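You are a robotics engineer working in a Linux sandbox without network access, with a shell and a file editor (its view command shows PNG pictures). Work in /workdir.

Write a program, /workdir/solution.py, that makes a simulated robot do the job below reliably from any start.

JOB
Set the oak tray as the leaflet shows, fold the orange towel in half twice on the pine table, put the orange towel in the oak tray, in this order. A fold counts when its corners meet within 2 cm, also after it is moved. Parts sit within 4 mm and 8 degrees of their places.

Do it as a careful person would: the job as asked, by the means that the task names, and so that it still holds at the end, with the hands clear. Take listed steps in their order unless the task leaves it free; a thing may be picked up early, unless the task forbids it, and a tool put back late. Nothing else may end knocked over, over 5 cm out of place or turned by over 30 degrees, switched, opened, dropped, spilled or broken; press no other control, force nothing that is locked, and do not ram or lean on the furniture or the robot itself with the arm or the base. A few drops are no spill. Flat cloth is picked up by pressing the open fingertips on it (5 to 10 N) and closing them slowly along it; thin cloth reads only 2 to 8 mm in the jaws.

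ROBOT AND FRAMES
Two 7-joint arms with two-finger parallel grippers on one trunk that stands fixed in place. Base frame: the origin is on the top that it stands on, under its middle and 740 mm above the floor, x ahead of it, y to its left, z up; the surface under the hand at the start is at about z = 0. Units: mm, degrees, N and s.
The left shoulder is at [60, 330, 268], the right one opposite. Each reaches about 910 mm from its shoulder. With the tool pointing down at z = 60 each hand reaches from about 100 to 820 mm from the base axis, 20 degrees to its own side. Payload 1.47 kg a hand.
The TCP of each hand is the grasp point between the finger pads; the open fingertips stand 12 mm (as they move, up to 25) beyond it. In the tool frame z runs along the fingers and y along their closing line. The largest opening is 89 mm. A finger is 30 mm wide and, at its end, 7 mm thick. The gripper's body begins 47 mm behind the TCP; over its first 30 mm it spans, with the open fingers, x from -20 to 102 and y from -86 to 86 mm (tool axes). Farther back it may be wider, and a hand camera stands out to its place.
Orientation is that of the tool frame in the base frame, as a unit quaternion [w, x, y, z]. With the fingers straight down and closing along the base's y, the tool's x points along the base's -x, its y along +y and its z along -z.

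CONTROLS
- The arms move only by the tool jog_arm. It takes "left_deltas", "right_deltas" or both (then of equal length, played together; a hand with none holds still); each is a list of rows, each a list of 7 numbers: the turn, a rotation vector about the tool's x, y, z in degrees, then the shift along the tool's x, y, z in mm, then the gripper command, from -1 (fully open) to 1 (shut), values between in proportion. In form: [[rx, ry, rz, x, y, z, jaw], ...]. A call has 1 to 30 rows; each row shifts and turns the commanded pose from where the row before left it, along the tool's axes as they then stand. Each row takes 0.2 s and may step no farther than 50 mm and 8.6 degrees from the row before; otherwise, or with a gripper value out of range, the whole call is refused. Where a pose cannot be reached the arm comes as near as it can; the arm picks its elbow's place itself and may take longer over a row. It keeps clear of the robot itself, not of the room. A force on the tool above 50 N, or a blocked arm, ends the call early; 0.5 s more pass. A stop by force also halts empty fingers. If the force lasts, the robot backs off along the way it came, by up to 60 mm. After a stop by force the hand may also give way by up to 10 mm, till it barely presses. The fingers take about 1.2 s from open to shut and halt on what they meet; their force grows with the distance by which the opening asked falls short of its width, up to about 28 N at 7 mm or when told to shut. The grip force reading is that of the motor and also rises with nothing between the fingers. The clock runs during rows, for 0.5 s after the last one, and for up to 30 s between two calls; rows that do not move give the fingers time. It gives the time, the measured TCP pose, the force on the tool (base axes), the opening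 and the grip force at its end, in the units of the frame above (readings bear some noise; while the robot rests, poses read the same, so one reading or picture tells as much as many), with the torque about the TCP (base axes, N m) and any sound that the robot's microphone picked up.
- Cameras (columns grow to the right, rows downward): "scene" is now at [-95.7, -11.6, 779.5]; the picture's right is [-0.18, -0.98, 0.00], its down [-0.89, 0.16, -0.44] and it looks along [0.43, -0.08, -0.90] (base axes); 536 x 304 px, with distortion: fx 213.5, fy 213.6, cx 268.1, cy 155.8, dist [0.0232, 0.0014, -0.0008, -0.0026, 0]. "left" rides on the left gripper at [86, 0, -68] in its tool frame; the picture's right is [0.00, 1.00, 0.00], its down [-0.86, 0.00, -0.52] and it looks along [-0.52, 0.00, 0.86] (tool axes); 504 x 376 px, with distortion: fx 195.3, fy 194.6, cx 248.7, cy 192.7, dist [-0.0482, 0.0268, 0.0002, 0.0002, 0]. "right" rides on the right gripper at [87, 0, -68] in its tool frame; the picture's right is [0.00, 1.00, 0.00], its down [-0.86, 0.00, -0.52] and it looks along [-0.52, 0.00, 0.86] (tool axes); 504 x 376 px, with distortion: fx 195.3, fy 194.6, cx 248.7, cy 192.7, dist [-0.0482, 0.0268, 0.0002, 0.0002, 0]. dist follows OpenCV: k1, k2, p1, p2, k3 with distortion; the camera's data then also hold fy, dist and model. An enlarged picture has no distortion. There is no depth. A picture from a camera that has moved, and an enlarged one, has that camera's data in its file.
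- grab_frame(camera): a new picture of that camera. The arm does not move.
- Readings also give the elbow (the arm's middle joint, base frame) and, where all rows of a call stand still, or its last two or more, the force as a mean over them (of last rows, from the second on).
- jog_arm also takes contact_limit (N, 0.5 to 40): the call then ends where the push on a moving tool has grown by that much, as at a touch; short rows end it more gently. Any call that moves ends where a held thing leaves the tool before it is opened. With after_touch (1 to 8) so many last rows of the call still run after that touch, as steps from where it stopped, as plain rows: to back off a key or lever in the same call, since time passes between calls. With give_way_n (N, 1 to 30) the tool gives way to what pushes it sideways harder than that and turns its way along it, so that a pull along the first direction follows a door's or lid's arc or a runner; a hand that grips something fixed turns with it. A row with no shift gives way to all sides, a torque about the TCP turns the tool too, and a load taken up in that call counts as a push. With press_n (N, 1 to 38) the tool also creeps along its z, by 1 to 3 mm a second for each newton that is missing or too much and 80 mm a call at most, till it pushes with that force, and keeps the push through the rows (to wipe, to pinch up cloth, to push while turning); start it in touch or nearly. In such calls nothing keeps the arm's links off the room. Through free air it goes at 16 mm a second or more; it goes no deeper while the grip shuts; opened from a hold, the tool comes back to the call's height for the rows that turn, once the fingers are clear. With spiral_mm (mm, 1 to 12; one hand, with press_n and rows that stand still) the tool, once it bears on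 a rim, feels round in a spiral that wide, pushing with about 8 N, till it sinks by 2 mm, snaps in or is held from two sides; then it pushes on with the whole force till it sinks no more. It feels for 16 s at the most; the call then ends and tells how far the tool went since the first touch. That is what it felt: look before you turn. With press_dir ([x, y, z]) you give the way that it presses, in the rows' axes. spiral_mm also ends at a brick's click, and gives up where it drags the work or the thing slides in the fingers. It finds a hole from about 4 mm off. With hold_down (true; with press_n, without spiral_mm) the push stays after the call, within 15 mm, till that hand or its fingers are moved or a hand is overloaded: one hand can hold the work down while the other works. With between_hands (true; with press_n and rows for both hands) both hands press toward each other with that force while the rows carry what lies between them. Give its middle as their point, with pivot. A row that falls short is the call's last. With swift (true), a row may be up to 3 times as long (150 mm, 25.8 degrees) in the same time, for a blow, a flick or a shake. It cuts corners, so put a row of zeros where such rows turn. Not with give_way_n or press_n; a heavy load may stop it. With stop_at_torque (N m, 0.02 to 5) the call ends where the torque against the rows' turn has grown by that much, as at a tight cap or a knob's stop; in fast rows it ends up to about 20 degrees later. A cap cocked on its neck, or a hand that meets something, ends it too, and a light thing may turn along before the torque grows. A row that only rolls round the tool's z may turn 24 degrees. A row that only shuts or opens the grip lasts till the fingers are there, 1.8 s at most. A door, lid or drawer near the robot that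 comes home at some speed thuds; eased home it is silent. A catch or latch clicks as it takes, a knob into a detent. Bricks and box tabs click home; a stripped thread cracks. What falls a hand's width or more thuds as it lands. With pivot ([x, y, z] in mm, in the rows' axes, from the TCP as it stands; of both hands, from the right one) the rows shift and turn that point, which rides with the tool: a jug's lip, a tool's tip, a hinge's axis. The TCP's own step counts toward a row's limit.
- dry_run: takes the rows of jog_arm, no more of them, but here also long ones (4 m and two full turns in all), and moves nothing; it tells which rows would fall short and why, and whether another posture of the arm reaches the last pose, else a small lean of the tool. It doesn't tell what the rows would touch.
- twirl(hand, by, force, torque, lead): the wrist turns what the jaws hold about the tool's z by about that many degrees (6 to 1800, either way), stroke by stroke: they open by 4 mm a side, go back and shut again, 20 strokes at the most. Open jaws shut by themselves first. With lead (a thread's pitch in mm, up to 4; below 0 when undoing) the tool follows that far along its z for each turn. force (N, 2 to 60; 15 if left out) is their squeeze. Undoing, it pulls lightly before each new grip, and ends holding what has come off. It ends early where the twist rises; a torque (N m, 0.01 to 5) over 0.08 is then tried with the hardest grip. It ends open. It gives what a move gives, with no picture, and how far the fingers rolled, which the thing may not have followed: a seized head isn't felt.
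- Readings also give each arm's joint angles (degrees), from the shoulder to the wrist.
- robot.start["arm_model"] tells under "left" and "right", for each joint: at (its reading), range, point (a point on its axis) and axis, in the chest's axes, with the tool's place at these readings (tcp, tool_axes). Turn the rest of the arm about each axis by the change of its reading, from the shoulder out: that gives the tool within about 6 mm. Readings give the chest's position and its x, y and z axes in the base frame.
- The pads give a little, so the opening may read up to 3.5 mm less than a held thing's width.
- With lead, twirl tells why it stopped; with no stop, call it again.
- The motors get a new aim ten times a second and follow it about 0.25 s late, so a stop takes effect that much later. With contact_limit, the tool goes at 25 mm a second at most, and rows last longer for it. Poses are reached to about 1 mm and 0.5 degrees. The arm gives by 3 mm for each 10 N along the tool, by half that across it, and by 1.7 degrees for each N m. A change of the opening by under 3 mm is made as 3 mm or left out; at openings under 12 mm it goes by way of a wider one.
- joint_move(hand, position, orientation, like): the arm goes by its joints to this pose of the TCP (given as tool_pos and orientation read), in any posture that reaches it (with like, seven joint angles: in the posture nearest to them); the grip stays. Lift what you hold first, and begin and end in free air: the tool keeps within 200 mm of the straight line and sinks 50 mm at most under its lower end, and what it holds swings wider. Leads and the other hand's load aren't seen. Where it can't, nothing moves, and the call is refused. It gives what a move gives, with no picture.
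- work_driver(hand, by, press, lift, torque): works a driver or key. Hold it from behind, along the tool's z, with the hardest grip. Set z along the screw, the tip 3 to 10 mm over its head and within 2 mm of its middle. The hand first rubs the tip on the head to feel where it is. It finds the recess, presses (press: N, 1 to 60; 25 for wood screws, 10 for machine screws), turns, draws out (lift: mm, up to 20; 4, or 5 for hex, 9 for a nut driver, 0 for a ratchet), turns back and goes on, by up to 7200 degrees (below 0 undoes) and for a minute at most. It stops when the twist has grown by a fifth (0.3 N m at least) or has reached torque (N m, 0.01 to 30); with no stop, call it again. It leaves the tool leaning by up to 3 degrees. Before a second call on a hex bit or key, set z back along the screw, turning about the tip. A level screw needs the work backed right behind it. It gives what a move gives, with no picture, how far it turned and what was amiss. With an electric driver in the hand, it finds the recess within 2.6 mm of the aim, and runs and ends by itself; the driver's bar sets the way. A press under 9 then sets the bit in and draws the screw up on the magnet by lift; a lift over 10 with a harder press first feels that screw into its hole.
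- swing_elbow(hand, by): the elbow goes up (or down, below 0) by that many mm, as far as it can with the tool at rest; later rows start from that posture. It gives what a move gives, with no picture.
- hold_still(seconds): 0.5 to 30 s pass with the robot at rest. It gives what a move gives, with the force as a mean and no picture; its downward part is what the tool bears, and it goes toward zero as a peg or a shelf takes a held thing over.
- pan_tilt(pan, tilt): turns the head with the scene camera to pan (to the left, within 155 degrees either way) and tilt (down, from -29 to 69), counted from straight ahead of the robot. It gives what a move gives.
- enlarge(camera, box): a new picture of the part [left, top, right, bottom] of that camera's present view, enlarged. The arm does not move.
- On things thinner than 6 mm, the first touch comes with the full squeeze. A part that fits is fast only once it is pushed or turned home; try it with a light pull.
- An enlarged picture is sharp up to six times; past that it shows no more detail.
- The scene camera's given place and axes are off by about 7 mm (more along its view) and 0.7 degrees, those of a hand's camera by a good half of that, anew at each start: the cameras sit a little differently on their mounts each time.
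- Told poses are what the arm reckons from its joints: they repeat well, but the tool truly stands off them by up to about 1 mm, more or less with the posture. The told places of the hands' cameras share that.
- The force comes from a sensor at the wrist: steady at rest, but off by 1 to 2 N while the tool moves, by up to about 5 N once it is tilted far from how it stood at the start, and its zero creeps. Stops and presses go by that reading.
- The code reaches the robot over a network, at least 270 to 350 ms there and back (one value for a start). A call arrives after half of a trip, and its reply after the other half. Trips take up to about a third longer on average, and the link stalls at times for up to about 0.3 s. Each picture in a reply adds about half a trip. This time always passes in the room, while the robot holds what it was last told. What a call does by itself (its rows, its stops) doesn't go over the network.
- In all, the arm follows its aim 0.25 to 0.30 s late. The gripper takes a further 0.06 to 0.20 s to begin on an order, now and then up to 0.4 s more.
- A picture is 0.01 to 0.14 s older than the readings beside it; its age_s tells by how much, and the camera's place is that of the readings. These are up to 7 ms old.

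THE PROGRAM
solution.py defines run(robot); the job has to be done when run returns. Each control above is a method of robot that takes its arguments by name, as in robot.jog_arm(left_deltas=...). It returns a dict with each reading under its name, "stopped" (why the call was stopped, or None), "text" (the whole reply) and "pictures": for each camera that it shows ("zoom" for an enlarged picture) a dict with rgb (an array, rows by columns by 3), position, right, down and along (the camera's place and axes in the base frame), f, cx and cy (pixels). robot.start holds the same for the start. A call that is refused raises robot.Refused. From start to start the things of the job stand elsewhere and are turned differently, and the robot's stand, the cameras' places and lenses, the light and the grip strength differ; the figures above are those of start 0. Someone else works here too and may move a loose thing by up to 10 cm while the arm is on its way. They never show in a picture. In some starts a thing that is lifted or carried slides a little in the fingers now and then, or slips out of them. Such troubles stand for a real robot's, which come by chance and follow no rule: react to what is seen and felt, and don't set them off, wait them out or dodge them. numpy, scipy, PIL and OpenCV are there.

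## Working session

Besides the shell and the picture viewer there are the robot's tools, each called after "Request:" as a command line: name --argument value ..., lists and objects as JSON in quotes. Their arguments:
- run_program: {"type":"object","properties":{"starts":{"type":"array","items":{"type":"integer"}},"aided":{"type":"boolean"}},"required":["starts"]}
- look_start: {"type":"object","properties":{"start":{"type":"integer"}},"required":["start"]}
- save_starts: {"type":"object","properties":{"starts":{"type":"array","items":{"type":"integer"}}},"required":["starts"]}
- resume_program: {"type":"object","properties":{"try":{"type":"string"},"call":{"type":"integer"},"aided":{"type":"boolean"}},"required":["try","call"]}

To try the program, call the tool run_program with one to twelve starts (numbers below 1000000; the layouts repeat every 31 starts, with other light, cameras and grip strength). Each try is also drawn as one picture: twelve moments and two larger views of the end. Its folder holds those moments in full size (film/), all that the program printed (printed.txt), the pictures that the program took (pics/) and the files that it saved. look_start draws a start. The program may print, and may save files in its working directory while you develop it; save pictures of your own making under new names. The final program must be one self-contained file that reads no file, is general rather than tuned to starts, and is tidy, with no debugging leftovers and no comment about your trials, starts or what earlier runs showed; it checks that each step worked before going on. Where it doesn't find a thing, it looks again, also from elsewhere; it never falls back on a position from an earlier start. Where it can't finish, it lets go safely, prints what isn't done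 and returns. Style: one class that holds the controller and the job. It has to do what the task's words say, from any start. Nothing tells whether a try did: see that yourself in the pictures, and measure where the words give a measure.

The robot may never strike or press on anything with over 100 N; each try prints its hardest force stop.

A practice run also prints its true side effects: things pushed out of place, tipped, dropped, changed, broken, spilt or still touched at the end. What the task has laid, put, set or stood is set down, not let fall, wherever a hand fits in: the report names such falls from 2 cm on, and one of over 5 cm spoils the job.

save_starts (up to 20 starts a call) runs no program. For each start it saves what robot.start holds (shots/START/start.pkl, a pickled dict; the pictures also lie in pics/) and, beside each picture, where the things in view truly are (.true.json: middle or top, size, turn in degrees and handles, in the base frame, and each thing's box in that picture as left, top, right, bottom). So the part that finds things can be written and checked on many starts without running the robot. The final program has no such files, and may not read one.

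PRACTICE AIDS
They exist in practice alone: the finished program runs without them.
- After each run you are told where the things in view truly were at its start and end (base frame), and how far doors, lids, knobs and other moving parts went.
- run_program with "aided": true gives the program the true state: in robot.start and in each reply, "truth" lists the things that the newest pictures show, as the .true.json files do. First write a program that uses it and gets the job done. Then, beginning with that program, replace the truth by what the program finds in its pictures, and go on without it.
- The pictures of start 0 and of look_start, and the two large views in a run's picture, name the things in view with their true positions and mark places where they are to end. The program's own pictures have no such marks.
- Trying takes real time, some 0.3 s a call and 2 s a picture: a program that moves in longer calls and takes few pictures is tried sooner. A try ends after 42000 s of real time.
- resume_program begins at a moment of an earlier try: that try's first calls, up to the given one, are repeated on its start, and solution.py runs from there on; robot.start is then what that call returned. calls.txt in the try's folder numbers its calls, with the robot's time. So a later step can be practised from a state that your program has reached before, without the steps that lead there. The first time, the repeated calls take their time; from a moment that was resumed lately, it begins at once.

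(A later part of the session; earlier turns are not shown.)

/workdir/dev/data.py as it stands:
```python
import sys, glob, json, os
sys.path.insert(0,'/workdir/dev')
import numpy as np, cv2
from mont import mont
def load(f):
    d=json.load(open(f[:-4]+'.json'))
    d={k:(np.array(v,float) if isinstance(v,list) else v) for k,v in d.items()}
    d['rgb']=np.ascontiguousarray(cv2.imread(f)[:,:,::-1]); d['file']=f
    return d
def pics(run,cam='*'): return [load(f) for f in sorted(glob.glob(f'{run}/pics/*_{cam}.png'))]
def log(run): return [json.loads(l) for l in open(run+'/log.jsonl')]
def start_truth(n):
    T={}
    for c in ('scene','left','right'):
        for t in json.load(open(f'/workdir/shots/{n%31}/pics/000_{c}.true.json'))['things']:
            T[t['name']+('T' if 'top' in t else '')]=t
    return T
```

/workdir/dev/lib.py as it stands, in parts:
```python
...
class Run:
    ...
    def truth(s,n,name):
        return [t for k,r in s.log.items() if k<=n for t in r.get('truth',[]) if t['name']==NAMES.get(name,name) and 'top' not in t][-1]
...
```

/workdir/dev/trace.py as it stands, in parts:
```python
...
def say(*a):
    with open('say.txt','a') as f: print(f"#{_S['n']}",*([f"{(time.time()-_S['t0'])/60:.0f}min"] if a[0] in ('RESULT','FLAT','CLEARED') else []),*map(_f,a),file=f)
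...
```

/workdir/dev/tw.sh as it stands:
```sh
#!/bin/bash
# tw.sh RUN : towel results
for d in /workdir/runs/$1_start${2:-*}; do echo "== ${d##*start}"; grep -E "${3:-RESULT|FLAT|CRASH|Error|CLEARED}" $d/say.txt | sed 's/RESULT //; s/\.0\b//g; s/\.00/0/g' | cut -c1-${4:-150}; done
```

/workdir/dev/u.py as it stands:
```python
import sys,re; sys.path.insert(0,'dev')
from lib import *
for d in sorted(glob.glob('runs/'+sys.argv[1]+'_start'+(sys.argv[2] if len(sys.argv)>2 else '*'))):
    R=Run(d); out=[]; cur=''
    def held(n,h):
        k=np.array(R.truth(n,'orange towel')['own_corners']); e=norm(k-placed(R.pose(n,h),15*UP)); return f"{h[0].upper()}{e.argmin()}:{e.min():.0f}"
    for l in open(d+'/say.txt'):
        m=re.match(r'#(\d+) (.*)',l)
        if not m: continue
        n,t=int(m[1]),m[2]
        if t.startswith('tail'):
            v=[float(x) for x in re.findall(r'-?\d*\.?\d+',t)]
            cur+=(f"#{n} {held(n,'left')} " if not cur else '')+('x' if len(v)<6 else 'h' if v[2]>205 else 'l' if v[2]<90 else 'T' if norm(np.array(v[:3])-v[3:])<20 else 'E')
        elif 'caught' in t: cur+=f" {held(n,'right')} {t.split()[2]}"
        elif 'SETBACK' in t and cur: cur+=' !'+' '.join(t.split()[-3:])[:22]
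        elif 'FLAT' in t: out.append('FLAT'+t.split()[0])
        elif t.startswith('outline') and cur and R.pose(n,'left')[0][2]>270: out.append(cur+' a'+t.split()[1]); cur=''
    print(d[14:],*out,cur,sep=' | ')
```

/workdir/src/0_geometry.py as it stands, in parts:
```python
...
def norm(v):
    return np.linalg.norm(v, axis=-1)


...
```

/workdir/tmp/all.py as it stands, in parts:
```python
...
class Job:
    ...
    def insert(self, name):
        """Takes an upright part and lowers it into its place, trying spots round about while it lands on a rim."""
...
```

Request:
run_program --starts '[93,94,96,98,101,105,110,115,116,120,153,123]' --aided true

```text
start 93: the program ran to its end; ended at 1538 s after 688 calls; force stops 0; side effects: wt towel is still touched; picture: runs/081_start93/film.png
truly, at the start (base frame, mm): oak tray middle [565.0, -260.0, 12.0], turned 83.0 degrees; teal miniature middle [370.0, -17.0, 44.0], turned 36.0 degrees; pink miniature middle [378.0, 64.0, 44.0], turned -166.0 degrees; yellow miniature middle [431.0, -71.0, 14.0], turned -89.0 degrees; stoneware crock middle [345.0, -130.0, 31.0], turned 90.0 degrees; wide cork middle [345.0, -200.0, 19.0], turned 90.0 degrees; china dish middle [345.0, -337.0, 20.0], turned 90.0 degrees; olive soap tablet middle [324.0, -261.0, 19.0], turned 90.0 degrees; orange towel middle [506.0, 153.0, 21.0], its own corners [[477.0, 216.0, 2.0], [418.0, 74.0, 13.0], [604.0, 133.0, 3.0], [480.0, 223.0, 53.0]], 30% lying open; pine table top [340.0, -110.0, 0.0], turned -90.0 degrees; oak tray top [561.0, -298.0, 6.0], turned 83.0 degrees; toiletries board middle [345.0, -150.0, 4.0], turned 90.0 degrees; oak tray leaflet middle [171.0, -23.0, 133.0], turned 92.0 degrees
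truly, at the end (base frame, mm): oak tray middle [565.0, -260.0, 12.0], turned 83.0 degrees; teal miniature middle [377.0, -24.0, 44.0], turned 31.0 degrees; pink miniature middle [510.0, -163.0, 42.0], turned -173.0 degrees; yellow miniature middle [470.0, -158.0, 42.0], turned 26.0 degrees; stoneware crock middle [345.0, -130.0, 31.0], turned 90.0 degrees; wide cork middle [345.0, -200.0, 19.0], turned 90.0 degrees; china dish middle [345.0, -337.0, 20.0], turned 90.0 degrees; olive soap tablet middle [324.0, -261.0, 19.0], turned 90.0 degrees; orange towel middle [544.0, 8.0, 355.0], its own corners [[502.0, 48.0, 346.0], [528.0, 15.0, 124.0], [621.0, -30.0, 243.0], [543.0, 25.0, 594.0]], 13% lying open; pine table top [340.0, -110.0, 0.0], turned -90.0 degrees; oak tray top [561.0, -298.0, 6.0], turned 83.0 degrees; yellow t-shirt middle [606.0, -542.0, 31.0], its own corners (two of the hem, then the upper outer ends) [[574.0, -553.0, 9.0], [600.0, -560.0, 1.0], [664.0, -628.0, 1.0], [579.0, -442.0, 2.0]], the middle of its top edge [649.0, -525.0, 2.0], 22% lying open; toiletries board middle [345.0, -150.0, 4.0], turned 90.0 degrees
Trying again: stopped in row 2 (left hand): the held thing left the tool; the commanded pose is now the measured one
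Trying again: the jaws did not get the towel
Trying again: the hands do not hold opposite corners
Trying again: the hands do not hold opposite corners
Trying again: the hands do not hold opposite corners

start 94: the program ran to its end; ended at 1466 s after 627 calls; force stops 0; side effects: wt towel is still touched; picture: runs/081_start94/film.png
truly, at the start (base frame, mm): oak tray middle [559.0, -214.0, 12.0], turned -173.0 degrees; teal miniature middle [345.0, 41.0, 44.0], turned 90.0 degrees; pink miniature middle [345.0, 97.0, 44.0], turned 90.0 degrees; yellow miniature middle [384.0, -15.0, 44.0], turned 66.0 degrees; stoneware crock middle [412.0, 70.0, 27.0], turned 48.0 degrees; wide cork middle [351.0, -110.0, 19.0], turned 14.0 degrees; china dish middle [325.0, -304.0, 20.0], turned 166.0 degrees; olive soap tablet middle [316.0, -204.0, 19.0], turned -160.0 degrees; orange towel middle [513.0, 199.0, 23.0], its own corners [[543.0, 273.0, 4.0], [405.0, 214.0, 11.0], [570.0, 122.0, 3.0], [539.0, 265.0, 58.0]], 26% lying open; pine table top [340.0, -60.0, 0.0], turned -90.0 degrees; oak tray top [597.0, -209.0, 6.0], turned -173.0 degrees; toiletries board middle [345.0, -100.0, 4.0], turned 90.0 degrees; oak tray leaflet middle [175.0, -18.0, 133.0], turned 89.0 degrees
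truly, at the end (base frame, mm): oak tray middle [560.0, -214.0, 12.0], turned -173.0 degrees; teal miniature middle [345.0, 41.0, 44.0], turned 90.0 degrees; pink miniature middle [345.0, 97.0, 44.0], turned 90.0 degrees; yellow miniature middle [483.0, -331.0, 42.0], turned 74.0 degrees; stoneware crock middle [468.0, -205.0, 29.0], turned 55.0 degrees; wide cork middle [351.0, -110.0, 19.0], turned 14.0 degrees; china dish middle [325.0, -304.0, 20.0], turned 166.0 degrees; olive soap tablet middle [316.0, -204.0, 19.0], turned -160.0 degrees; orange towel middle [556.0, 43.0, 375.0], its own corners [[547.0, -23.0, 364.0], [594.0, 46.0, 148.0], [520.0, 87.0, 257.0], [538.0, 60.0, 604.0]], 13% lying open; pine table top [340.0, -60.0, 0.0], turned -90.0 degrees; oak tray top [597.0, -209.0, 6.0], turned -173.0 degrees; toiletries board middle [345.0, -100.0, 4.0], turned 90.0 degrees; oak tray leaflet middle [175.0, -18.0, 133.0], turned 89.0 degrees; yellow t-shirt middle [606.0, -492.0, 31.0], its own corners (two of the hem, then the upper outer ends) [[574.0, -503.0, 9.0], [600.0, -510.0, 1.0], [664.0, -578.0, 1.0], [579.0, -392.0, 2.0]], the middle of its top edge [649.0, -475.0, 2.0], 22% lying open
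Trying again: the hands do not hold opposite corners
Trying again: the hands do not hold opposite corners
Trying again: stopped in row 20 (right hand): the held thing left the tool; the commanded pose is now the measured one
Trying again: the hands do not hold opposite corners

start 96: the program ran to its end; ended at 1439 s after 607 calls; force stops 0; side effects: wt towel is still touched; picture: runs/081_start96/film.png
truly, at the start (base frame, mm): oak tray middle [600.0, -250.0, 12.0], turned 178.0 degrees; teal miniature middle [421.0, -13.0, 14.0], turned 93.0 degrees; pink miniature middle [358.0, 105.0, 14.0], turned 180.0 degrees; yellow miniature middle [406.0, -213.0, 36.0], turned -175.0 degrees; stoneware crock middle [409.0, -133.0, 23.0], turned -157.0 degrees; wide cork middle [332.0, -201.0, 19.0], turned 90.0 degrees; china dish middle [297.0, -367.0, 20.0], turned 155.0 degrees; olive soap tablet middle [314.0, -276.0, 19.0], turned 174.0 degrees; orange towel middle [543.0, 156.0, 21.0], its own corners [[518.0, 219.0, 3.0], [449.0, 92.0, 15.0], [634.0, 127.0, 3.0], [510.0, 214.0, 58.0]], 30% lying open; pine table top [340.0, -110.0, 0.0], turned -90.0 degrees; oak tray top [638.0, -251.0, 6.0], turned 178.0 degrees; oak tray leaflet middle [172.0, -55.0, 133.0], turned 90.0 degrees; toiletries board middle [332.0, -151.0, 4.0], turned 90.0 degrees
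truly, at the end (base frame, mm): oak tray middle [600.0, -250.0, 12.0], turned 178.0 degrees; teal miniature middle [510.0, -276.0, 42.0], turned 76.0 degrees; pink miniature middle [358.0, 105.0, 14.0], turned 180.0 degrees; yellow miniature middle [406.0, -213.0, 36.0], turned -175.0 degrees; stoneware crock middle [409.0, -133.0, 23.0], turned -157.0 degrees; wide cork middle [332.0, -201.0, 19.0], turned 90.0 degrees; china dish middle [297.0, -360.0, 20.0], turned 147.0 degrees; olive soap tablet middle [314.0, -276.0, 19.0], turned 174.0 degrees; orange towel middle [559.0, 168.0, 273.0], its own corners [[647.0, 207.0, 191.0], [553.0, -50.0, 329.0], [566.0, 92.0, 122.0], [559.0, 355.0, 340.0]], 22% lying open; pine table top [340.0, -110.0, 0.0], turned -90.0 degrees; oak tray top [638.0, -251.0, 6.0], turned 178.0 degrees; toiletries board middle [332.0, -151.0, 4.0], turned 90.0 degrees
Trying again: the hands do not hold opposite corners
Trying again: the hands do not hold opposite corners

start 98: the program ran to its end; ended at 1583 s after 686 calls; force stops 0; side effects: wt towel is still touched; picture: runs/081_start98/film.png
truly, at the start (base frame, mm): oak tray middle [569.0, -144.0, 12.0], turned 89.0 degrees; teal miniature middle [431.0, 92.0, 14.0], turned -89.0 degrees; pink miniature middle [380.0, 156.0, 44.0], turned 86.0 degrees; yellow miniature middle [340.0, 47.0, 44.0], turned -149.0 degrees; stoneware crock middle [345.0, -30.0, 31.0], turned 90.0 degrees; wide cork middle [373.0, -104.0, 19.0], turned 78.0 degrees; china dish middle [344.0, -228.0, 20.0], turned 90.0 degrees; olive soap tablet middle [345.0, -164.0, 19.0], turned 90.0 degrees; orange towel middle [573.0, 240.0, 20.0], its own corners [[547.0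, 307.0, 3.0], [467.0, 192.0, 15.0], [664.0, 198.0, 3.0], [645.0, 289.0, 10.0]], 30% lying open; pine table top [340.0, -10.0, 0.0], turned -90.0 degrees; oak tray top [568.0, -182.0, 6.0], turned 89.0 degrees; toiletries board middle [345.0, -50.0, 4.0], turned 90.0 degrees; oak tray leaflet middle [163.0, -8.0, 133.0], turned 89.0 degrees; yellow t-shirt middle [606.0, -442.0, 31.0], its own corners (two of the hem, then the upper outer ends) [[574.0, -453.0, 9.0], [600.0, -460.0, 1.0], [664.0, -528.0, 1.0], [579.0, -342.0, 2.0]], the middle of its top edge [649.0, -425.0, 2.0], 22% lying open
truly, at the end (base frame, mm): oak tray middle [569.0, -144.0, 12.0], turned 89.0 degrees; teal miniature middle [543.0, -52.0, 42.0], turned -173.0 degrees; pink miniature middle [504.0, -51.0, 42.0], turned 85.0 degrees; yellow miniature middle [340.0, 47.0, 44.0], turned -149.0 degrees; stoneware crock middle [345.0, -30.0, 31.0], turned 90.0 degrees; wide cork middle [373.0, -104.0, 19.0], turned 78.0 degrees; china dish middle [344.0, -228.0, 20.0], turned 90.0 degrees; olive soap tablet middle [345.0, -164.0, 19.0], turned 90.0 degrees; orange towel middle [579.0, 220.0, 3.0], its own corners [[457.0, 21.0, 4.0], [462.0, 417.0, 3.0], [696.0, 420.0, 3.0], [694.0, 23.0, 4.0]], 92% lying open; pine table top [340.0, -10.0, 0.0], turned -90.0 degrees; oak tray top [568.0, -182.0, 6.0], turned 89.0 degrees; toiletries board middle [345.0, -50.0, 4.0], turned 90.0 degrees; oak tray leaflet middle [163.0, -8.0, 133.0], turned 89.0 degrees
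Trying again: the hands do not hold opposite corners
Trying again: the towel's next corner does not show
Trying again: the hands do not hold opposite corners
Trying again: the hands do not hold opposite corners
Trying again: the towel's next corner does not show
Trying again: the towel's next corner does not show

start 101: the program ran to its end; ended at 958 s after 409 calls; force stops 0; side effects: none; picture: runs/081_start101/film.png
truly, at the start (base frame, mm): oak tray middle [574.0, -160.0, 12.0], turned 80.0 degrees; teal miniature middle [432.0, 53.0, 14.0], turned 89.0 degrees; pink miniature middle [335.0, 142.0, 44.0], turned -65.0 degrees; yellow miniature middle [385.0, 123.0, 44.0], turned -84.0 degrees; stoneware crock middle [354.0, -26.0, 31.0], turned -95.0 degrees; wide cork middle [345.0, -100.0, 19.0], turned 90.0 degrees; china dish middle [329.0, -266.0, 20.0], turned 87.0 degrees; olive soap tablet middle [379.0, -166.0, 19.0], turned 8.0 degrees; orange towel middle [581.0, 261.0, 18.0], its own corners [[583.0, 326.0, 2.0], [461.0, 247.0, 11.0], [644.0, 180.0, 3.0], [614.0, 335.0, 15.0]], 32% lying open; pine table top [340.0, -10.0, 0.0], turned -90.0 degrees; oak tray top [567.0, -198.0, 6.0], turned 80.0 degrees; toiletries board middle [345.0, -50.0, 4.0], turned 90.0 degrees; oak tray leaflet middle [173.0, 7.0, 133.0], turned 92.0 degrees; yellow t-shirt middle [606.0, -442.0, 31.0], its own corners (two of the hem, then the upper outer ends) [[574.0, -453.0, 9.0], [600.0, -460.0, 1.0], [664.0, -528.0, 1.0], [579.0, -342.0, 2.0]], the middle of its top edge [649.0, -425.0, 2.0], 22% lying open
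truly, at the end (base frame, mm): oak tray middle [574.0, -160.0, 12.0], turned 80.0 degrees; teal miniature middle [561.0, -66.0, 42.0], turned 47.0 degrees; pink miniature middle [335.0, 142.0, 44.0], turned -65.0 degrees; yellow miniature middle [484.0, -53.0, 42.0], turned -94.0 degrees; stoneware crock middle [354.0, -26.0, 31.0], turned -95.0 degrees; wide cork middle [345.0, -100.0, 19.0], turned 90.0 degrees; china dish middle [329.0, -266.0, 20.0], turned 87.0 degrees; olive soap tablet middle [379.0, -166.0, 19.0], turned 8.0 degrees; orange towel middle [567.0, -196.0, 17.0], its own corners [[675.0, -155.0, 14.0], [683.0, -166.0, 18.0], [667.0, -168.0, 27.0], [671.0, -153.0, 9.0]], 27% lying open; pine table top [340.0, -10.0, 0.0], turned -90.0 degrees; oak tray top [567.0, -198.0, 6.0], turned 80.0 degrees; yellow t-shirt middle [606.0, -442.0, 31.0], its own corners (two of the hem, then the upper outer ends) [[574.0, -453.0, 9.0], [600.0, -460.0, 1.0], [664.0, -528.0, 1.0], [579.0, -342.0, 2.0]], the middle of its top edge [649.0, -425.0, 2.0], 22% lying open
Trying again: stopped in row 2 (left hand): the held thing left the tool; the commanded pose is now the measured one
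Trying again: the towel's next corner does not show

start 105: the program ran to its end; ended at 1486 s after 636 calls; force stops 0; side effects: wt towel is still touched; picture: runs/081_start105/film.png
truly, at the start (base frame, mm): oak tray middle [573.0, -148.0, 12.0], turned 89.0 degrees; teal miniature middle [437.0, 41.0, 14.0], turned 88.0 degrees; pink miniature middle [371.0, 213.0, 14.0], turned -1.0 degrees; yellow miniature middle [345.0, 35.0, 44.0], turned 90.0 degrees; stoneware crock middle [345.0, -30.0, 31.0], turned 90.0 degrees; wide cork middle [418.0, 107.0, 11.0], turned -75.0 degrees; china dish middle [311.0, -276.0, 19.0], turned -45.0 degrees; olive soap tablet middle [312.0, -110.0, 19.0], turned -143.0 degrees; orange towel middle [633.0, 265.0, 23.0], its own corners [[617.0, 337.0, 3.0], [528.0, 230.0, 15.0], [718.0, 216.0, 3.0], [637.0, 337.0, 79.0]], 29% lying open; pine table top [340.0, -10.0, 0.0], turned -90.0 degrees; oak tray top [572.0, -186.0, 6.0], turned 89.0 degrees; toiletries board middle [345.0, -50.0, 4.0], turned 90.0 degrees; oak tray leaflet middle [168.0, 2.0, 133.0], turned 90.0 degrees
truly, at the end (base frame, mm): oak tray middle [573.0, -148.0, 12.0], turned 89.0 degrees; teal miniature middle [545.0, -57.0, 42.0], turned -4.0 degrees; pink miniature middle [356.0, 213.0, 15.0], turned -1.0 degrees; yellow miniature middle [332.0, 35.0, 44.0], turned 93.0 degrees; stoneware crock middle [333.0, -30.0, 31.0], turned 93.0 degrees; wide cork middle [388.0, 72.0, 19.0], turned -40.0 degrees; china dish middle [311.0, -277.0, 19.0], turned -43.0 degrees; olive soap tablet middle [304.0, -111.0, 19.0], turned -140.0 degrees; orange towel middle [665.0, 225.0, 7.0], its own corners [[724.0, 423.0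, 7.0], [724.0, 27.0, 3.0], [728.0, 27.0, 8.0], [728.0, 423.0, 13.0]], 50% lying open; pine table top [340.0, -10.0, 0.0], turned -90.0 degrees; oak tray top [572.0, -186.0, 6.0], turned 89.0 degrees; toiletries board middle [333.0, -50.0, 4.0], turned 93.0 degrees; oak tray leaflet middle [168.0, 2.0, 133.0], turned 90.0 degrees
Trying again: the towel's next corner does not show
Trying again: the hands do not hold opposite corners
Trying again: the hands do not hold opposite corners
Trying again: the hands do not hold opposite corners
Trying again: the hands do not hold opposite corners

start 110: the program ran to its end; ended at 1479 s after 584 calls; force stops 0; side effects: wt towel is still touched; picture: runs/081_start110/film.png
truly, at the start (base frame, mm): oak tray middle [571.0, -120.0, 12.0], turned 91.0 degrees; teal miniature middle [373.0, -89.0, 44.0], turned 93.0 degrees; pink miniature middle [332.0, 136.0, 44.0], turned -81.0 degrees; yellow miniature middle [345.0, 35.0, 44.0], turned 90.0 degrees; stoneware crock middle [423.0, 75.0, 23.0], turned 108.0 degrees; wide cork middle [376.0, -28.0, 19.0], turned 44.0 degrees; china dish middle [325.0, -254.0, 20.0], turned 151.0 degrees; olive soap tablet middle [306.0, -113.0, 19.0], turned 155.0 degrees; orange towel middle [521.0, 260.0, 22.0], its own corners [[507.0, 331.0, 3.0], [417.0, 223.0, 15.0], [610.0, 212.0, 3.0], [504.0, 330.0, 74.0]], 30% lying open; pine table top [340.0, -10.0, 0.0], turned -90.0 degrees; oak tray top [571.0, -158.0, 6.0], turned 91.0 degrees; yellow t-shirt middle [606.0, -441.0, 31.0], its own corners (two of the hem, then the upper outer ends) [[574.0, -453.0, 9.0], [600.0, -460.0, 1.0], [664.0, -528.0, 1.0], [579.0, -342.0, 2.0]], the middle of its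 top edge [650.0, -425.0, 2.0], 22% lying open; oak tray leaflet middle [163.0, 31.0, 133.0], turned 89.0 degrees; toiletries board middle [345.0, -50.0, 4.0], turned 90.0 degrees
truly, at the end (base frame, mm): oak tray middle [571.0, -120.0, 12.0], turned 91.0 degrees; teal miniature middle [375.0, -91.0, 44.0], turned 93.0 degrees; pink miniature middle [336.0, 135.0, 44.0], turned -82.0 degrees; yellow miniature middle [348.0, 34.0, 44.0], turned 89.0 degrees; stoneware crock middle [589.0, -30.0, 29.0], turned 49.0 degrees; wide cork middle [378.0, -30.0, 19.0], turned 43.0 degrees; china dish middle [325.0, -255.0, 20.0], turned 150.0 degrees; olive soap tablet middle [308.0, -114.0, 19.0], turned 154.0 degrees; orange towel middle [639.0, 308.0, 9.0], its own corners [[492.0, 403.0, 3.0], [705.0, 79.0, 14.0], [511.0, 216.0, 3.0], [724.0, 539.0, 13.0]], 58% lying open; pine table top [340.0, -10.0, 0.0], turned -90.0 degrees; oak tray top [572.0, -158.0, 6.0], turned 91.0 degrees; toiletries board middle [347.0, -51.0, 4.0], turned 89.0 degrees
Trying again: the hands do not hold opposite corners
Trying again: the towel's next corner does not show
Trying again: the hands do not hold opposite corners

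start 115: the program ran to its end; ended at 1561 s after 640 calls; force stops 0; side effects: wt towel is still touched; picture: runs/081_start115/film.png
truly, at the start (base frame, mm): oak tray middle [562.0, -158.0, 12.0], turned -91.0 degrees; teal miniature middle [345.0, 42.0, 44.0], turned 66.0 degrees; pink miniature middle [345.0, 147.0, 44.0], turned 90.0 degrees; yellow miniature middle [435.0, 61.0, 14.0], turned -90.0 degrees; stoneware crock middle [355.0, -36.0, 31.0], turned -160.0 degrees; wide cork middle [345.0, -100.0, 19.0], turned 90.0 degrees; china dish middle [328.0, -251.0, 20.0], turned 123.0 degrees; olive soap tablet middle [345.0, -164.0, 19.0], turned 90.0 degrees; orange towel middle [621.0, 236.0, 21.0], its own corners [[634.0, 300.0, 3.0], [510.0, 225.0, 12.0], [694.0, 163.0, 3.0], [642.0, 301.0, 65.0]], 29% lying open; pine table top [340.0, -10.0, 0.0], turned -90.0 degrees; oak tray top [563.0, -120.0, 6.0], turned -91.0 degrees; yellow t-shirt middle [606.0, -441.0, 31.0], its own corners (two of the hem, then the upper outer ends) [[574.0, -453.0, 9.0], [600.0, -460.0, 1.0], [664.0, -528.0, 1.0], [579.0, -342.0, 2.0]], the middle of its top edge [650.0, -425.0, 2.0], 22% lying open; oak tray leaflet middle [175.0, 23.0, 133.0], turned 93.0 degrees; toiletries board middle [345.0, -50.0, 4.0], turned 90.0 degrees
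truly, at the end (base frame, mm): oak tray middle [562.0, -158.0, 12.0], turned -91.0 degrees; teal miniature middle [349.0, 36.0, 44.0], turned 66.0 degrees; pink miniature middle [350.0, 144.0, 44.0], turned 89.0 degrees; yellow miniature middle [666.0, -251.0, 42.0], turned -64.0 degrees; stoneware crock middle [360.0, -41.0, 31.0], turned -161.0 degrees; wide cork middle [349.0, -105.0, 19.0], turned 89.0 degrees; china dish middle [330.0, -256.0, 20.0], turned 123.0 degrees; olive soap tablet middle [348.0, -169.0, 19.0], turned 89.0 degrees; orange towel middle [563.0, 112.0, 273.0], its own corners [[604.0, 191.0, 257.0], [606.0, 176.0, 261.0], [606.0, 171.0, 297.0], [558.0, 62.0, 124.0]], 11% lying open; pine table top [340.0, -10.0, 0.0], turned -90.0 degrees; oak tray top [563.0, -120.0, 6.0], turned -91.0 degrees; toiletries board middle [350.0, -55.0, 4.0], turned 89.0 degrees
Trying again: the left arm would run out of room
Trying again: the towel's next corner does not show
Trying again: the jaws did not get the towel
Trying again: the hands do not hold opposite corners
Trying again: the hands do not hold opposite corners

start 116: the program ran to its end; ended at 1509 s after 658 calls; force stops 0; side effects: wt towel is still touched; picture: runs/081_start116/film.png
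truly, at the start (base frame, mm): oak tray middle [565.0, -260.0, 12.0], turned -83.0 degrees; teal miniature middle [345.0, -9.0, 44.0], turned 90.0 degrees; pink miniature middle [379.0, 106.0, 14.0], turned 0.0 degrees; yellow miniature middle [416.0, -1.0, 36.0], turned -17.0 degrees; stoneware crock middle [340.0, -79.0, 31.0], turned -19.0 degrees; wide cork middle [367.0, -153.0, 19.0], turned -141.0 degrees; china dish middle [345.0, -337.0, 20.0], turned 90.0 degrees; olive soap tablet middle [345.0, -264.0, 19.0], turned 90.0 degrees; orange towel middle [560.0, 182.0, 22.0], its own corners [[553.0, 257.0, 3.0], [450.0, 162.0, 11.0], [655.0, 112.0, 3.0], [543.0, 253.0, 63.0]], 29% lying open; pine table top [340.0, -110.0, 0.0], turned -90.0 degrees; oak tray top [561.0, -222.0, 6.0], turned -83.0 degrees; toiletries board middle [345.0, -150.0, 4.0], turned 90.0 degrees; oak tray leaflet middle [177.0, -3.0, 133.0], turned 89.0 degrees
truly, at the end (base frame, mm): oak tray middle [565.0, -260.0, 12.0], turned -83.0 degrees; teal miniature middle [345.0, -9.0, 44.0], turned 90.0 degrees; pink miniature middle [645.0, -341.0, 42.0], turned -51.0 degrees; yellow miniature middle [682.0, -336.0, 42.0], turned -10.0 degrees; stoneware crock middle [340.0, -79.0, 31.0], turned -19.0 degrees; wide cork middle [367.0, -153.0, 19.0], turned -141.0 degrees; china dish middle [345.0, -337.0, 20.0], turned 90.0 degrees; olive soap tablet middle [345.0, -264.0, 19.0], turned 90.0 degrees; orange towel middle [653.0, 138.0, 258.0], its own corners [[655.0, 304.0, 95.0], [588.0, 129.0, 254.0], [665.0, -45.0, 327.0], [652.0, 283.0, 341.0]], 23% lying open; pine table top [340.0, -110.0, 0.0], turned -90.0 degrees; oak tray top [561.0, -222.0, 6.0], turned -83.0 degrees
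Trying again: the hands do not hold opposite corners
Trying again: the hands do not hold the ends of a long edge
Trying again: the hands do not hold opposite corners
Trying again: stopped in row 3 (right hand): the held thing left the tool; the commanded pose is now the measured one

start 120: the program ran to its end; ended at 1604 s after 723 calls; force stops 0; side effects: wt towel is still touched; picture: runs/081_start120/film.png
truly, at the start (base frame, mm): oak tray middle [592.0, -159.0, 12.0], turned -94.0 degrees; teal miniature middle [422.0, 67.0, 36.0], turned 83.0 degrees; pink miniature middle [345.0, 147.0, 44.0], turned 90.0 degrees; yellow miniature middle [414.0, -60.0, 36.0], turned 91.0 degrees; stoneware crock middle [345.0, -30.0, 31.0], turned 90.0 degrees; wide cork middle [345.0, -100.0, 19.0], turned 90.0 degrees; china dish middle [345.0, -237.0, 20.0], turned 90.0 degrees; olive soap tablet middle [324.0, -153.0, 19.0], turned 91.0 degrees; orange towel middle [573.0, 268.0, 22.0], its own corners [[600.0, 342.0, 3.0], [466.0, 281.0, 12.0], [632.0, 194.0, 3.0], [581.0, 331.0, 55.0]], 27% lying open; pine table top [340.0, -10.0, 0.0], turned -90.0 degrees; oak tray top [594.0, -121.0, 6.0], turned -94.0 degrees; yellow t-shirt middle [606.0, -441.0, 31.0], its own corners (two of the hem, then the upper outer ends) [[574.0, -453.0, 9.0], [600.0, -460.0, 1.0], [664.0, -528.0, 1.0], [579.0, -342.0, 2.0]], the middle of its top edge [650.0, -425.0, 2.0], 22% lying open; oak tray leaflet middle [171.0, 21.0, 133.0], turned 93.0 degrees
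truly, at the end (base frame, mm): oak tray middle [592.0, -159.0, 12.0], turned -94.0 degrees; teal miniature middle [615.0, -250.0, 42.0], turned -16.0 degrees; pink miniature middle [345.0, 147.0, 44.0], turned 90.0 degrees; yellow miniature middle [414.0, -60.0, 36.0], turned 91.0 degrees; stoneware crock middle [345.0, -30.0, 31.0], turned 90.0 degrees; wide cork middle [345.0, -100.0, 19.0], turned 90.0 degrees; china dish middle [345.0, -237.0, 20.0], turned 90.0 degrees; olive soap tablet middle [324.0, -153.0, 19.0], turned 91.0 degrees; orange towel middle [454.0, 248.0, 9.0], its own corners [[404.0, 31.0, 3.0], [361.0, 240.0, 6.0], [428.0, 490.0, 6.0], [569.0, 160.0, 12.0]], 44% lying open; pine table top [340.0, -10.0, 0.0], turned -90.0 degrees; oak tray top [594.0, -121.0, 6.0], turned -94.0 degrees; toiletries board middle [345.0, -50.0, 4.0], turned 90.0 degrees; oak tray leaflet middle [171.0, 21.0, 133.0], turned 93.0 degrees; yellow t-shirt middle [606.0, -441.0, 31.0], its own corners (two of the hem, then the upper outer ends) [[574.0, -453.0, 9.0], [600.0, -460.0, 1.0], [664.0, -528.0, 1.0], [579.0, -342.0, 2.0]], the middle of its top edge [650.0, -425.0, 2.0], 22% lying open
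Trying again: stopped in row 15 (right hand): the held thing left the tool; the commanded pose is now the measured one
Trying again: the towel's next corner does not show
Trying again: the jaws did not get the towel
Trying again: the jaws did not get the towel
Trying again: the towel's next corner does not show
Trying again: stopped in row 14 (right hand): the held thing left the tool; the commanded pose is now the measured one
Trying again: the hands do not hold opposite corners
Trying again: the towel's next corner does not show
Trying again: the hands do not hold opposite corners
Trying again: the towel's next corner does not show

start 153: the program ran to its end; ended at 1550 s after 681 calls; force stops 0; side effects: wt towel is still touched; picture: runs/081_start153/film.png
truly, at the start (base frame, mm): oak tray middle [552.0, -166.0, 12.0], turned -2.0 degrees; teal miniature middle [412.0, 88.0, 36.0], turned 23.0 degrees; pink miniature middle [376.0, 142.0, 44.0], turned -88.0 degrees; yellow miniature middle [421.0, 14.0, 36.0], turned -95.0 degrees; stoneware crock middle [354.0, 2.0, 31.0], turned -166.0 degrees; wide cork middle [363.0, -106.0, 19.0], turned -21.0 degrees; china dish middle [342.0, -267.0, 20.0], turned -51.0 degrees; olive soap tablet middle [289.0, -165.0, 15.0], turned 0.0 degrees; orange towel middle [655.0, 301.0, 16.0], its own corners [[621.0, 361.0, 3.0], [557.0, 232.0, 15.0], [748.0, 266.0, -12.0], [697.0, 391.0, 3.0]], 33% lying open; pine table top [340.0, -10.0, 0.0], turned -90.0 degrees; oak tray top [514.0, -164.0, 6.0], turned -2.0 degrees; toiletries board middle [345.0, -50.0, 4.0], turned 90.0 degrees; oak tray leaflet middle [170.0, 20.0, 133.0], turned 90.0 degrees
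truly, at the end (base frame, mm): oak tray middle [552.0, -166.0, 12.0], turned -2.0 degrees; teal miniature middle [644.0, -140.0, 42.0], turned -99.0 degrees; pink miniature middle [646.0, -101.0, 42.0], turned -150.0 degrees; yellow miniature middle [647.0, -63.0, 42.0], turned -97.0 degrees; stoneware crock middle [360.0, -3.0, 31.0], turned -166.0 degrees; wide cork middle [367.0, -111.0, 19.0], turned -22.0 degrees; china dish middle [344.0, -271.0, 20.0], turned -52.0 degrees; olive soap tablet middle [289.0, -165.0, 15.0], turned -1.0 degrees; orange towel middle [579.0, 219.0, 4.0], its own corners [[696.0, 419.0, 3.0], [691.0, 23.0, 3.0], [456.0, 20.0, 3.0], [461.0, 417.0, 4.0]], 92% lying open; pine table top [340.0, -10.0, 0.0], turned -90.0 degrees; oak tray top [514.0, -164.0, 6.0], turned -2.0 degrees; toiletries board middle [350.0, -55.0, 4.0], turned 89.0 degrees; oak tray leaflet middle [170.0, 20.0, 133.0], turned 90.0 degrees
Trying again: the towel's next corner does not show
Trying again: the towel's next corner does not show
Trying again: the towel's next corner does not show

start 123: the program ran to its end; ended at 13 s after 4 calls; force stops 0; side effects: none; picture: runs/081_start123/film.png
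truly, at the start (base frame, mm): oak tray middle [576.0, -195.0, 12.0], turned 89.0 degrees; teal miniature middle [432.0, 42.0, 14.0], turned -92.0 degrees; pink miniature middle [379.0, 117.0, 44.0], turned 69.0 degrees; yellow miniature middle [330.0, -163.0, 44.0], turned -138.0 degrees; stoneware crock middle [329.0, -53.0, 31.0], turned -134.0 degrees; wide cork middle [386.0, -148.0, 19.0], turned 93.0 degrees; china dish middle [345.0, -287.0, 20.0], turned 90.0 degrees; olive soap tablet middle [345.0, -214.0, 19.0], turned 90.0 degrees; orange towel middle [592.0, 258.0, 19.0], its own corners [[573.0, 326.0, 3.0], [477.0, 225.0, 15.0], [677.0, 197.0, 3.0], [650.0, 312.0, 9.0]], 33% lying open; pine table top [340.0, -60.0, 0.0], turned -90.0 degrees; oak tray top [575.0, -233.0, 6.0], turned 89.0 degrees; yellow t-shirt middle [606.0, -491.0, 31.0], its own corners (two of the hem, then the upper outer ends) [[574.0, -503.0, 9.0], [600.0, -510.0, 1.0], [664.0, -578.0, 1.0], [579.0, -392.0, 2.0]], the middle of its top edge [650.0, -475.0, 2.0], 22% lying open; oak tray leaflet middle [169.0, 53.0, 133.0], turned 88.0 degrees; toiletries board middle [345.0, -100.0, 4.0], turned 90.0 degrees
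truly, at the end (base frame, mm): oak tray middle [576.0, -195.0, 12.0], turned 89.0 degrees; teal miniature middle [432.0, 42.0, 14.0], turned -92.0 degrees; pink miniature middle [379.0, 117.0, 44.0], turned 69.0 degrees; yellow miniature middle [330.0, -163.0, 44.0], turned -138.0 degrees; stoneware crock middle [329.0, -53.0, 31.0], turned -134.0 degrees; wide cork middle [386.0, -148.0, 19.0], turned 93.0 degrees; china dish middle [345.0, -287.0, 20.0], turned 90.0 degrees; olive soap tablet middle [345.0, -214.0, 19.0], turned 90.0 degrees; orange towel middle [592.0, 258.0, 19.0], its own corners [[573.0, 326.0, 3.0], [477.0, 225.0, 15.0], [677.0, 197.0, 3.0], [650.0, 312.0, 9.0]], 33% lying open; pine table top [340.0, -60.0, 0.0], turned -90.0 degrees; oak tray top [575.0, -233.0, 6.0], turned 89.0 degrees; oak tray leaflet middle [169.0, 53.0, 133.0], turned 88.0 degrees; yellow t-shirt middle [606.0, -491.0, 31.0], its own corners (two of the hem, then the upper outer ends) [[574.0, -503.0, 9.0], [600.0, -510.0, 1.0], [664.0, -578.0, 1.0], [579.0, -392.0, 2.0]], the middle of its top edge [650.0, -475.0, 2.0], 22% lying open; toiletries board middle [345.0, -100.0, 4.0], turned 90.0 degrees
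```

```bash
cd /workdir; dev/tw.sh 081
```

```text
== 101
#122 9min CLEARED 739 57
#314 31min FLAT
#335 35min fold1 [-1,-2] [5,-1] over [20,19,16,21] 126 120
#351 36min fold2 17 [[-1,-1],[-10,3],[-5,-14]] [201,144]
#360 36min gripped 14 [[4,-4],[-3,-4],[-1,-14]] 8.8
== 105
#92 8min CLEARED 739 48
#203 21min FLAT
#224 24min fold1 [1,0] [1,1] over [20,21,20,21] 127 132
#241 25min fold2 19 [[1,-1],[0,5],[-4,-14]] [201,143]
#250 26min gripped 16 [[6,-5],[7,-3],[1,-16]] 9.4
#259 27min end 18 [[-2,-2],[5,-1],[-13,4]] [204,137] [[69,-93],[72,98],[-59,110],[-66,-93]]
#413 44min FLAT
#433 46min fold1 [4,0] [0,0] over [19,23,14,14] 124 135
#449 47min fold2 25 [[3,1],[-16,5],[-20,-9]] [203,150]
#458 48min gripped 23 [[1,-3],[-9,-4],[-18,-15]] 9.4
#467 49min end 24 [[0,0],[6,18],[-7,23]] [198,144] [[53,-96],[76,97],[-58,111],[-80,-77]]
#626 68min FLAT
== 110
#63 7min CLEARED 739 77
#187 24min FLAT
#208 26min fold1 [1,0] [1,0] over [18,19,12,13] 134 124
#224 28min fold2 18 [[1,-1],[-13,11],[-12,-3]] [205,144]
#233 28min gripped 11 [[0,-4],[-3,2],[-10,-6]] 8.7
#242 30min end 17 [[-2,2],[13,11],[-2,13]] [197,139] [[59,-99],[81,93],[-53,110],[-75,-85]]
#494 57min FLAT
== 115
#99 8min CLEARED 740 44
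#400 41min FLAT
#419 43min fold1 [1,-1] [2,-1] over [20,21,16,18] 129 135
#436 44min fold2 14 [[0,-1],[-11,6],[-3,-6]] [201,146]
#445 45min gripped 10 [[2,-4],[-4,-2],[-4,-10]] 9.2
#454 46min end 19 [[2,-4],[-9,-17],[3,-10]] [195,139] [[-65,106],[-86,-85],[48,-101],[70,91]]
#578 61min FLAT
#598 64min fold1 [5,-1] [5,0] over [18,23,15,20] 120 122
#614 66min fold2 16 [[4,-1],[-12,1],[-8,-12]] [203,145]
#623 66min gripped 17 [[3,-4],[-10,-6],[-9,-15]] 9.2
#632 68min end 24 [[0,-3],[-5,-24],[11,-21]] [202,137] [[-73,99],[-77,-88],[55,-100],[78,79]]
== 116
#127 8min CLEARED 742 -46
#184 17min FLAT
#204 21min fold1 [4,-2] [2,0] over [18,22,10,12] 128 135
#220 22min fold2 22 [[3,-2],[-18,6],[-17,-6]] [205,144]
#229 22min gripped 21 [[1,-4],[-16,-3],[-19,-10]] 9.2
#239 24min end 23 [[-5,0],[5,21],[-8,21]] [196,147] [[70,89],[-66,97],[-76,-97],[57,-108]]
#416 43min FLAT
#436 45min fold1 [5,-3] [5,1] over [17,22,19,24] 118 114
#453 46min fold2 16 [[5,-2],[-10,0],[-3,-15]] [200,144]
#462 47min gripped 18 [[12,-6],[-6,-9],[-1,-18]] 9.2
#472 48min end 19 [[-4,-2],[-4,14],[-18,8]] [203,131] [[68,92],[-65,100],[-83,-84],[50,-111]]
== 120
#123 8min CLEARED 740 49
== 123
== 153
#138 9min CLEARED 742 42
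#556 53min FLAT
#674 68min FLAT
== 93
#122 8min CLEARED 740 -49
#384 36min FLAT
#405 39min fold1 [2,-1] [3,0] over [13,15,20,23] 135 128
#421 40min fold2 15 [[2,-2],[3,3],[5,-12]] [201,147]
#430 41min gripped 17 [[2,-3],[12,-5],[11,-14]] 8
#440 42min end 18 [[-3,0],[-4,-4],[-18,-3]] [205,139] [[55,-107],[77,72],[-50,110],[-77,-92]]
#623 63min FLAT
== 94
#96 7min CLEARED 740 3.6
#150 14min FLAT
#169 17min fold1 [4,-2] [4,0] over [16,20,15,19] 119 125
#186 19min fold2 22 [[4,-2],[-16,1],[-14,-15]] [203,147]
#195 19min gripped 23 [[9,-4],[-10,-7],[-11,-16]] 8.4
#204 21min end 24 [[3,-3],[-19,-2],[-17,-17]] [204,146] [[-64,93],[-68,-95],[64,-106],[88,74]]
#316 34min FLAT
#337 37min fold1 [4,3] [0,1] over [19,23,11,11] 122 137
#353 38min fold2 28 [[4,3],[-20,19],[-19,3]] [206,150]
#362 38min gripped 23 [[6,-2],[-10,4],[-17,-6]] 8.4
#371 40min end 28 [[0,-4],[-23,11],[-28,-7]] [202,156] [[-59,107],[-73,-90],[62,-99],[75,96]]
#515 58min FLAT
#536 61min fold1 [2,2] [0,0] over [12,14,25,25] 135 130
#552 62min fold2 24 [[2,2],[3,-2],[0,-22]] [209,149]
#561 63min gripped 20 [[-1,14],[4,5],[-5,-6]] 5.5
== 96
#89 7min CLEARED 741 -44
#146 15min FLAT
#167 19min fold1 [4,0] [5,1] over [20,24,14,19] 116 125
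#183 20min fold2 24 [[4,-1],[-20,3],[-16,-13]] [201,147]
#192 21min gripped 27 [[11,-2],[-12,-7],[-12,-17]] 9.2
#201 22min end 26 [[5,-5],[-21,0],[-19,-16]] [199,147] [[-68,-95],[65,-104],[88,73],[-67,94]]
#355 38min FLAT
#375 41min fold1 [5,2] [3,3] over [21,26,19,22] 105 103
#391 42min fold2 25 [[5,3],[-13,4],[-7,-19]] [205,139]
#400 43min gripped 25 [[11,6],[-8,-4],[-4,-15]] 7.9
#409 44min end 27 [[8,-7],[-11,-9],[-5,-27]] [204,138] [[-59,102],[-54,-104],[79,-90],[75,86]]
== 98
#129 9min CLEARED 740 55
#195 17min FLAT
#216 21min fold1 [2,0] [2,1] over [19,21,9,11] 131 136
#232 22min fold2 24 [[2,0],[-18,14],[-22,1]] [208,149]
#241 23min gripped 22 [[0,-3],[-15,1],[-22,-6]] 8.4
#250 24min end 28 [[-2,1],[17,20],[3,28]] [196,152] [[56,-95],[77,101],[-56,115],[-77,-81]]
#398 39min FLAT
#418 41min fold1 [6,1] [-1,3] over [14,20,25,24] 112 123
#434 42min fold2 16 [[8,1],[5,9],[6,-7]] [202,143]
#443 43min gripped 13 [[6,0],[11,-1],[7,-11]] 9.1
#452 44min end 15 [[-2,-3],[8,1],[-7,3]] [201,138] [[65,-96],[68,95],[-66,100],[-69,-94]]
#682 70min FLAT
```

```bash
cd /workdir; cat runs/081_start123/say.txt | cut -c1-250; tail -12 runs/081_start101/say.txt | cut -c1-200; python3 dev/u.py 081
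```

```text
#4 TEXT jog_arm [right hand out of reach, approached as far as the arm can: row 16 (row 16: joint 1, 3, 7 at its end (1 is at the shoulder); short ]
#4 SETBACK a pose is out of reach
#374 SETBACK the towel is not to be seen
#378 SETBACK the towel is not to be seen
#382 SETBACK the towel is not to be seen
#382 SETBACK the towel is not to be found
#389 SETBACK the towel is not to be seen
#393 SETBACK the towel is not to be seen
#397 SETBACK the towel is not to be seen
#397 SETBACK the towel is not to be found
#401 SETBACK the towel is not to be seen
#405 SETBACK the towel is not to be seen
#409 SETBACK the towel is not to be seen
#409 DEV STOP
101 | #138 L1:3 TT R3:18 428 !the measured one a388 | #195 L0:18 TTT R2:21 419 !does not show a529 | #244 L1:9 TTTTT R3:10 451 a1022 | FLAT31min | 
105 | #110 L1:13 EETT R3:9 457 !does not show a607 | #168 L0:16 TT R2:9 478 a1065 | FLAT21min | #295 L3:79 xxEE R2:66 216 !hold opposite corners a264 | #343 L2:59 hT R3:8 357 !hold opposite corners a473 | #377 L3:10 TT R1:17 429 a1050 | FLAT44min | #503 L0:105 xxEE R1:111 216 !hold opposite corners a274 | #551 L1:78 xEE R3:14 339 !hold opposite corners a395 | #588 L3:7 TT R1:14 464 a1070 | FLAT68min | 
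110 | #79 L1:8 TT R3:17 457 a1030 | #150 L3:27 TT R1:8 439 a1061 | FLAT24min | #279 L3:89 xEE R1:7 315 !hold opposite corners a400 | #317 L1:10 TEET R3:37 469 a1010 | #397 L3:27 TT R1:11 424 !does not show a616 | #438 L2:5 EE R0:40 429 a1046 | FLAT57min | #527 L2:68 hEE R3:6 390 !hold opposite corners !out of reach !room for that !room for that !out of reach a448 | #569 L3:7 TT R1:33 461
115 | #118 L1:9 TTTTTTT R3:37 438 a1055 | #197 L3:30 TTT R1:19 432 a1043 | #269 L1:18 TT R3:8 427 !does not show a630 | #324 L2:33 ThE R3:89 378 !hold opposite corners a687 | #362 L3:95 TT R1:11 397 a1071 | FLAT41min | #488 L0:56 xEE R1:9 338 !hold opposite corners a446 | #524 L1:42 TT R3:12 435 a1048 | FLAT61min | 
116 | #144 L1:12 TT R3:15 422 a1070 | FLAT17min | #276 L1:75 xEE R3:12 306 !hold opposite corners a483 | #313 L3:2 TTT R1:16 421 !a long edge a464 | #375 L1:12 TT R3:0 486 a1075 | FLAT43min | #509 L1:107 xEE R3:13 335 !hold opposite corners a421 | #547 L3:28 TETTTT R1:47 417 !the measured one a380 | #629 L0:16 TT R2:30 428
120 | #140 L1:19 TT R3:13 420 !does not show a595 | #183 L0:17 EE R2:47 433 a1034 | #248 L3:7 TT R1:31 466 a701 | #298 L1:8 TT R3:12 463 a443 | #364 L3:21 TTETT R1:39 443 a531 | #428 L1:30 TT R3:11 423 !does not show a550 | #472 L3:20 ETTT R1:21 458 !the measured one a256 | #536 L0:55 TTTT R2:32 394 !hold opposite corners !room for that !room for that !room for that !out of reach a300 | #589 L2:29 TTT R0:20 446 !does not show a387 | #643 L0:133 xTT R2:15 301 !hold opposite corners a414 | #681 L2:7 TTT R0:22 436 !does not show a429 | 
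123 | 
153 | #158 L1:7 TTT R3:6 450 !does not show a638 | #211 L0:16 hEE R1:28 398 a767 | #265 L3:8 TTT R1:8 441 a475 | #320 L1:2 TEE R3:25 423 a865 | #399 L3:52 TTTT R1:23 421 !does not show a686 | #451 L1:8 TT R3:9 481 a426 | #501 L3:8 TTTTT R1:12 453 a1057 | FLAT53min | #591 L2:86 EhE R3:8 397 !does not show a785 | #638 L0:7 TT R2:9 466 a1079 | FLAT68min | 
93 | #139 L1:3 TT R3:12 447 !the measured one a370 | #194 L0:45 TT R2:17 406 a682 | #266 L1:23 TT R3:13 455 a445 | #321 L3:15 TETTTT R1:10 456 a1038 | FLAT36min | #480 L0:120 xxEE R1:69 222 !hold opposite corners a262 | #532 L1:71 xTTTT R0:10 382 !hold opposite corners !room for that a452 | #584 L0:14 TT R2:15 464 a1063 | FLAT63min | #659 L2:112 hT R3:10 384 !hold opposite corners !room for that a338 | 
94 | #112 L1:5 TT R3:11 431 a1085 | FLAT14min | #236 L2:92 xTT R0:9 301 !hold opposite corners a375 | #279 L0:7 EE R2:13 424 a1062 | FLAT34min | #403 L0:114 xEE R2:9 310 !hold opposite corners a298 | #441 L2:10 TT R0:9 439 !the measured one a439 | #477 L2:9 TT R0:9 454 a1064 | FLAT58min | #593 L2:48 ThE R3:17 376 !hold opposite corners a453 | 
96 | #108 L1:4 TT R3:5 453 a1079 | FLAT15min | #233 L2:97 xEE R0:19 307 !hold opposite corners a380 | #269 L0:6 EE R2:35 432 a545 | #320 L2:37 TT R0:15 417 a1079 | FLAT38min | #441 L1:109 xhEEE R3:14 296 !hold opposite corners a353 | #495 L3:7 EE R1:28 423 a491 | #550 L1:39 TT R3:4 421 a941 | #600 L3:20 TT R1:6 442
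98 | #146 L1:13 TETT R3:11 455 a1069 | FLAT17min | #282 L2:104 xEE R3:17 316 !hold opposite corners a466 | #318 L3:7 TT R1:11 445 !does not show a617 | #362 L2:6 TT R0:12 478 a1070 | FLAT39min | #485 L2:67 xTT R0:8 305 !hold opposite corners a387 | #521 L3:8 hE R1:91 362 !hold opposite corners a407 | #556 L2:104 TEE R3:9 398 !does not show a387 | #606 L3:85 TT R1:11 397 !does not show a672 | #646 L2:2 TT R0:14 456 a1088 | FLAT70min | 
```

```bash
cd /workdir; cat > dev/f.py <<'E'
import sys,re; sys.path.insert(0,'dev')
from lib import *
def cycles(run):
  for d in sorted(glob.glob('runs/'+run+'_start*')):
    if not glob.glob(d+'/log.jsonl'): continue
    R=Run(d); cur=None
    for l in list(open(d+'/say.txt'))+['#0 FLAT']:
        m=re.match(r'#(\d+) (?:\d+min )?(?:RESULT )?(FLAT|fold1|fold2|gripped|end)',l)
        if not m: continue
        n=int(m[1])
        if m[2]=='FLAT':
            if cur and 'fold2' in cur: yield R,cur
            if n==0: break
            k=np.array(R.truth(n,'orange towel')['own_corners']); far=np.argsort(k[:,0])[2:].tolist(); cur={'order':sorted(range(4),key=lambda i:(k[i,1]>k[:,1].mean(),i in far))}
        cur[m[2]]=n
def K(R,c,n): return np.array(R.truth(c.get(n,n),'orange towel')['own_corners'])[c['order']]
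def D(k,dim=3): return int(max(norm((a-b)[:dim]) for a in k for b in k))
if __name__=='__main__':
  for R,c in cycles(sys.argv[1]):
    print(R.d[14:],*[f"| {t}#{c[t]} {D(K(R,c,t),2)}/{D(K(R,c,t))} z{K(R,c,t)[:,2].astype(int)}" for t in ('fold2','end') if t in c])
E
python3 dev/f.py 081
```

```text
101 | fold2#351 17/28 z[-4  2 23 12]
105 | fold2#241 19/23 z[-4  1 19 11] | end#259 18/20 z[ 9 14 27 18]
105 | fold2#449 25/26 z[-1  5 20 14] | end#467 24/26 z[ 9 15 26 19]
110 | fold2#224 18/28 z[-2  4 21 14] | end#242 17/24 z[ 9 14 27 21]
115 | fold2#436 14/27 z[-4  4 20 12] | end#454 19/26 z[ 9 14 27 20]
115 | fold2#614 16/36 z[-11  -3  23  12] | end#632 24/31 z[ 9 15 29 21]
116 | fold2#220 22/33 z[-6 -1 22 14] | end#239 23/28 z[ 9 14 28 20]
116 | fold2#453 16/31 z[-7 -3 23 12] | end#472 19/24 z[ 9 14 29 20]
93 | fold2#421 15/17 z[ 3  8 20 13] | end#440 18/20 z[ 9 14 26 18]
94 | fold2#186 22/33 z[-5 -1 24 14] | end#204 24/27 z[ 9 14 29 19]
94 | fold2#353 28/36 z[-1  3 23 15] | end#371 28/32 z[ 9 14 29 21]
94 | fold2#552 24/24 z[ 2  7 19 12]
96 | fold2#183 24/36 z[-6 -2 24 13] | end#201 26/30 z[ 9 14 29 18]
96 | fold2#391 25/35 z[-11  -3  22  15] | end#409 27/31 z[ 9 14 31 25]
98 | fold2#232 24/34 z[-5  1 21 15] | end#250 28/32 z[ 9 14 28 21]
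98 | fold2#434 16/29 z[-10  -5  18  16] | end#452 15/20 z[ 9 14 28 24]
```

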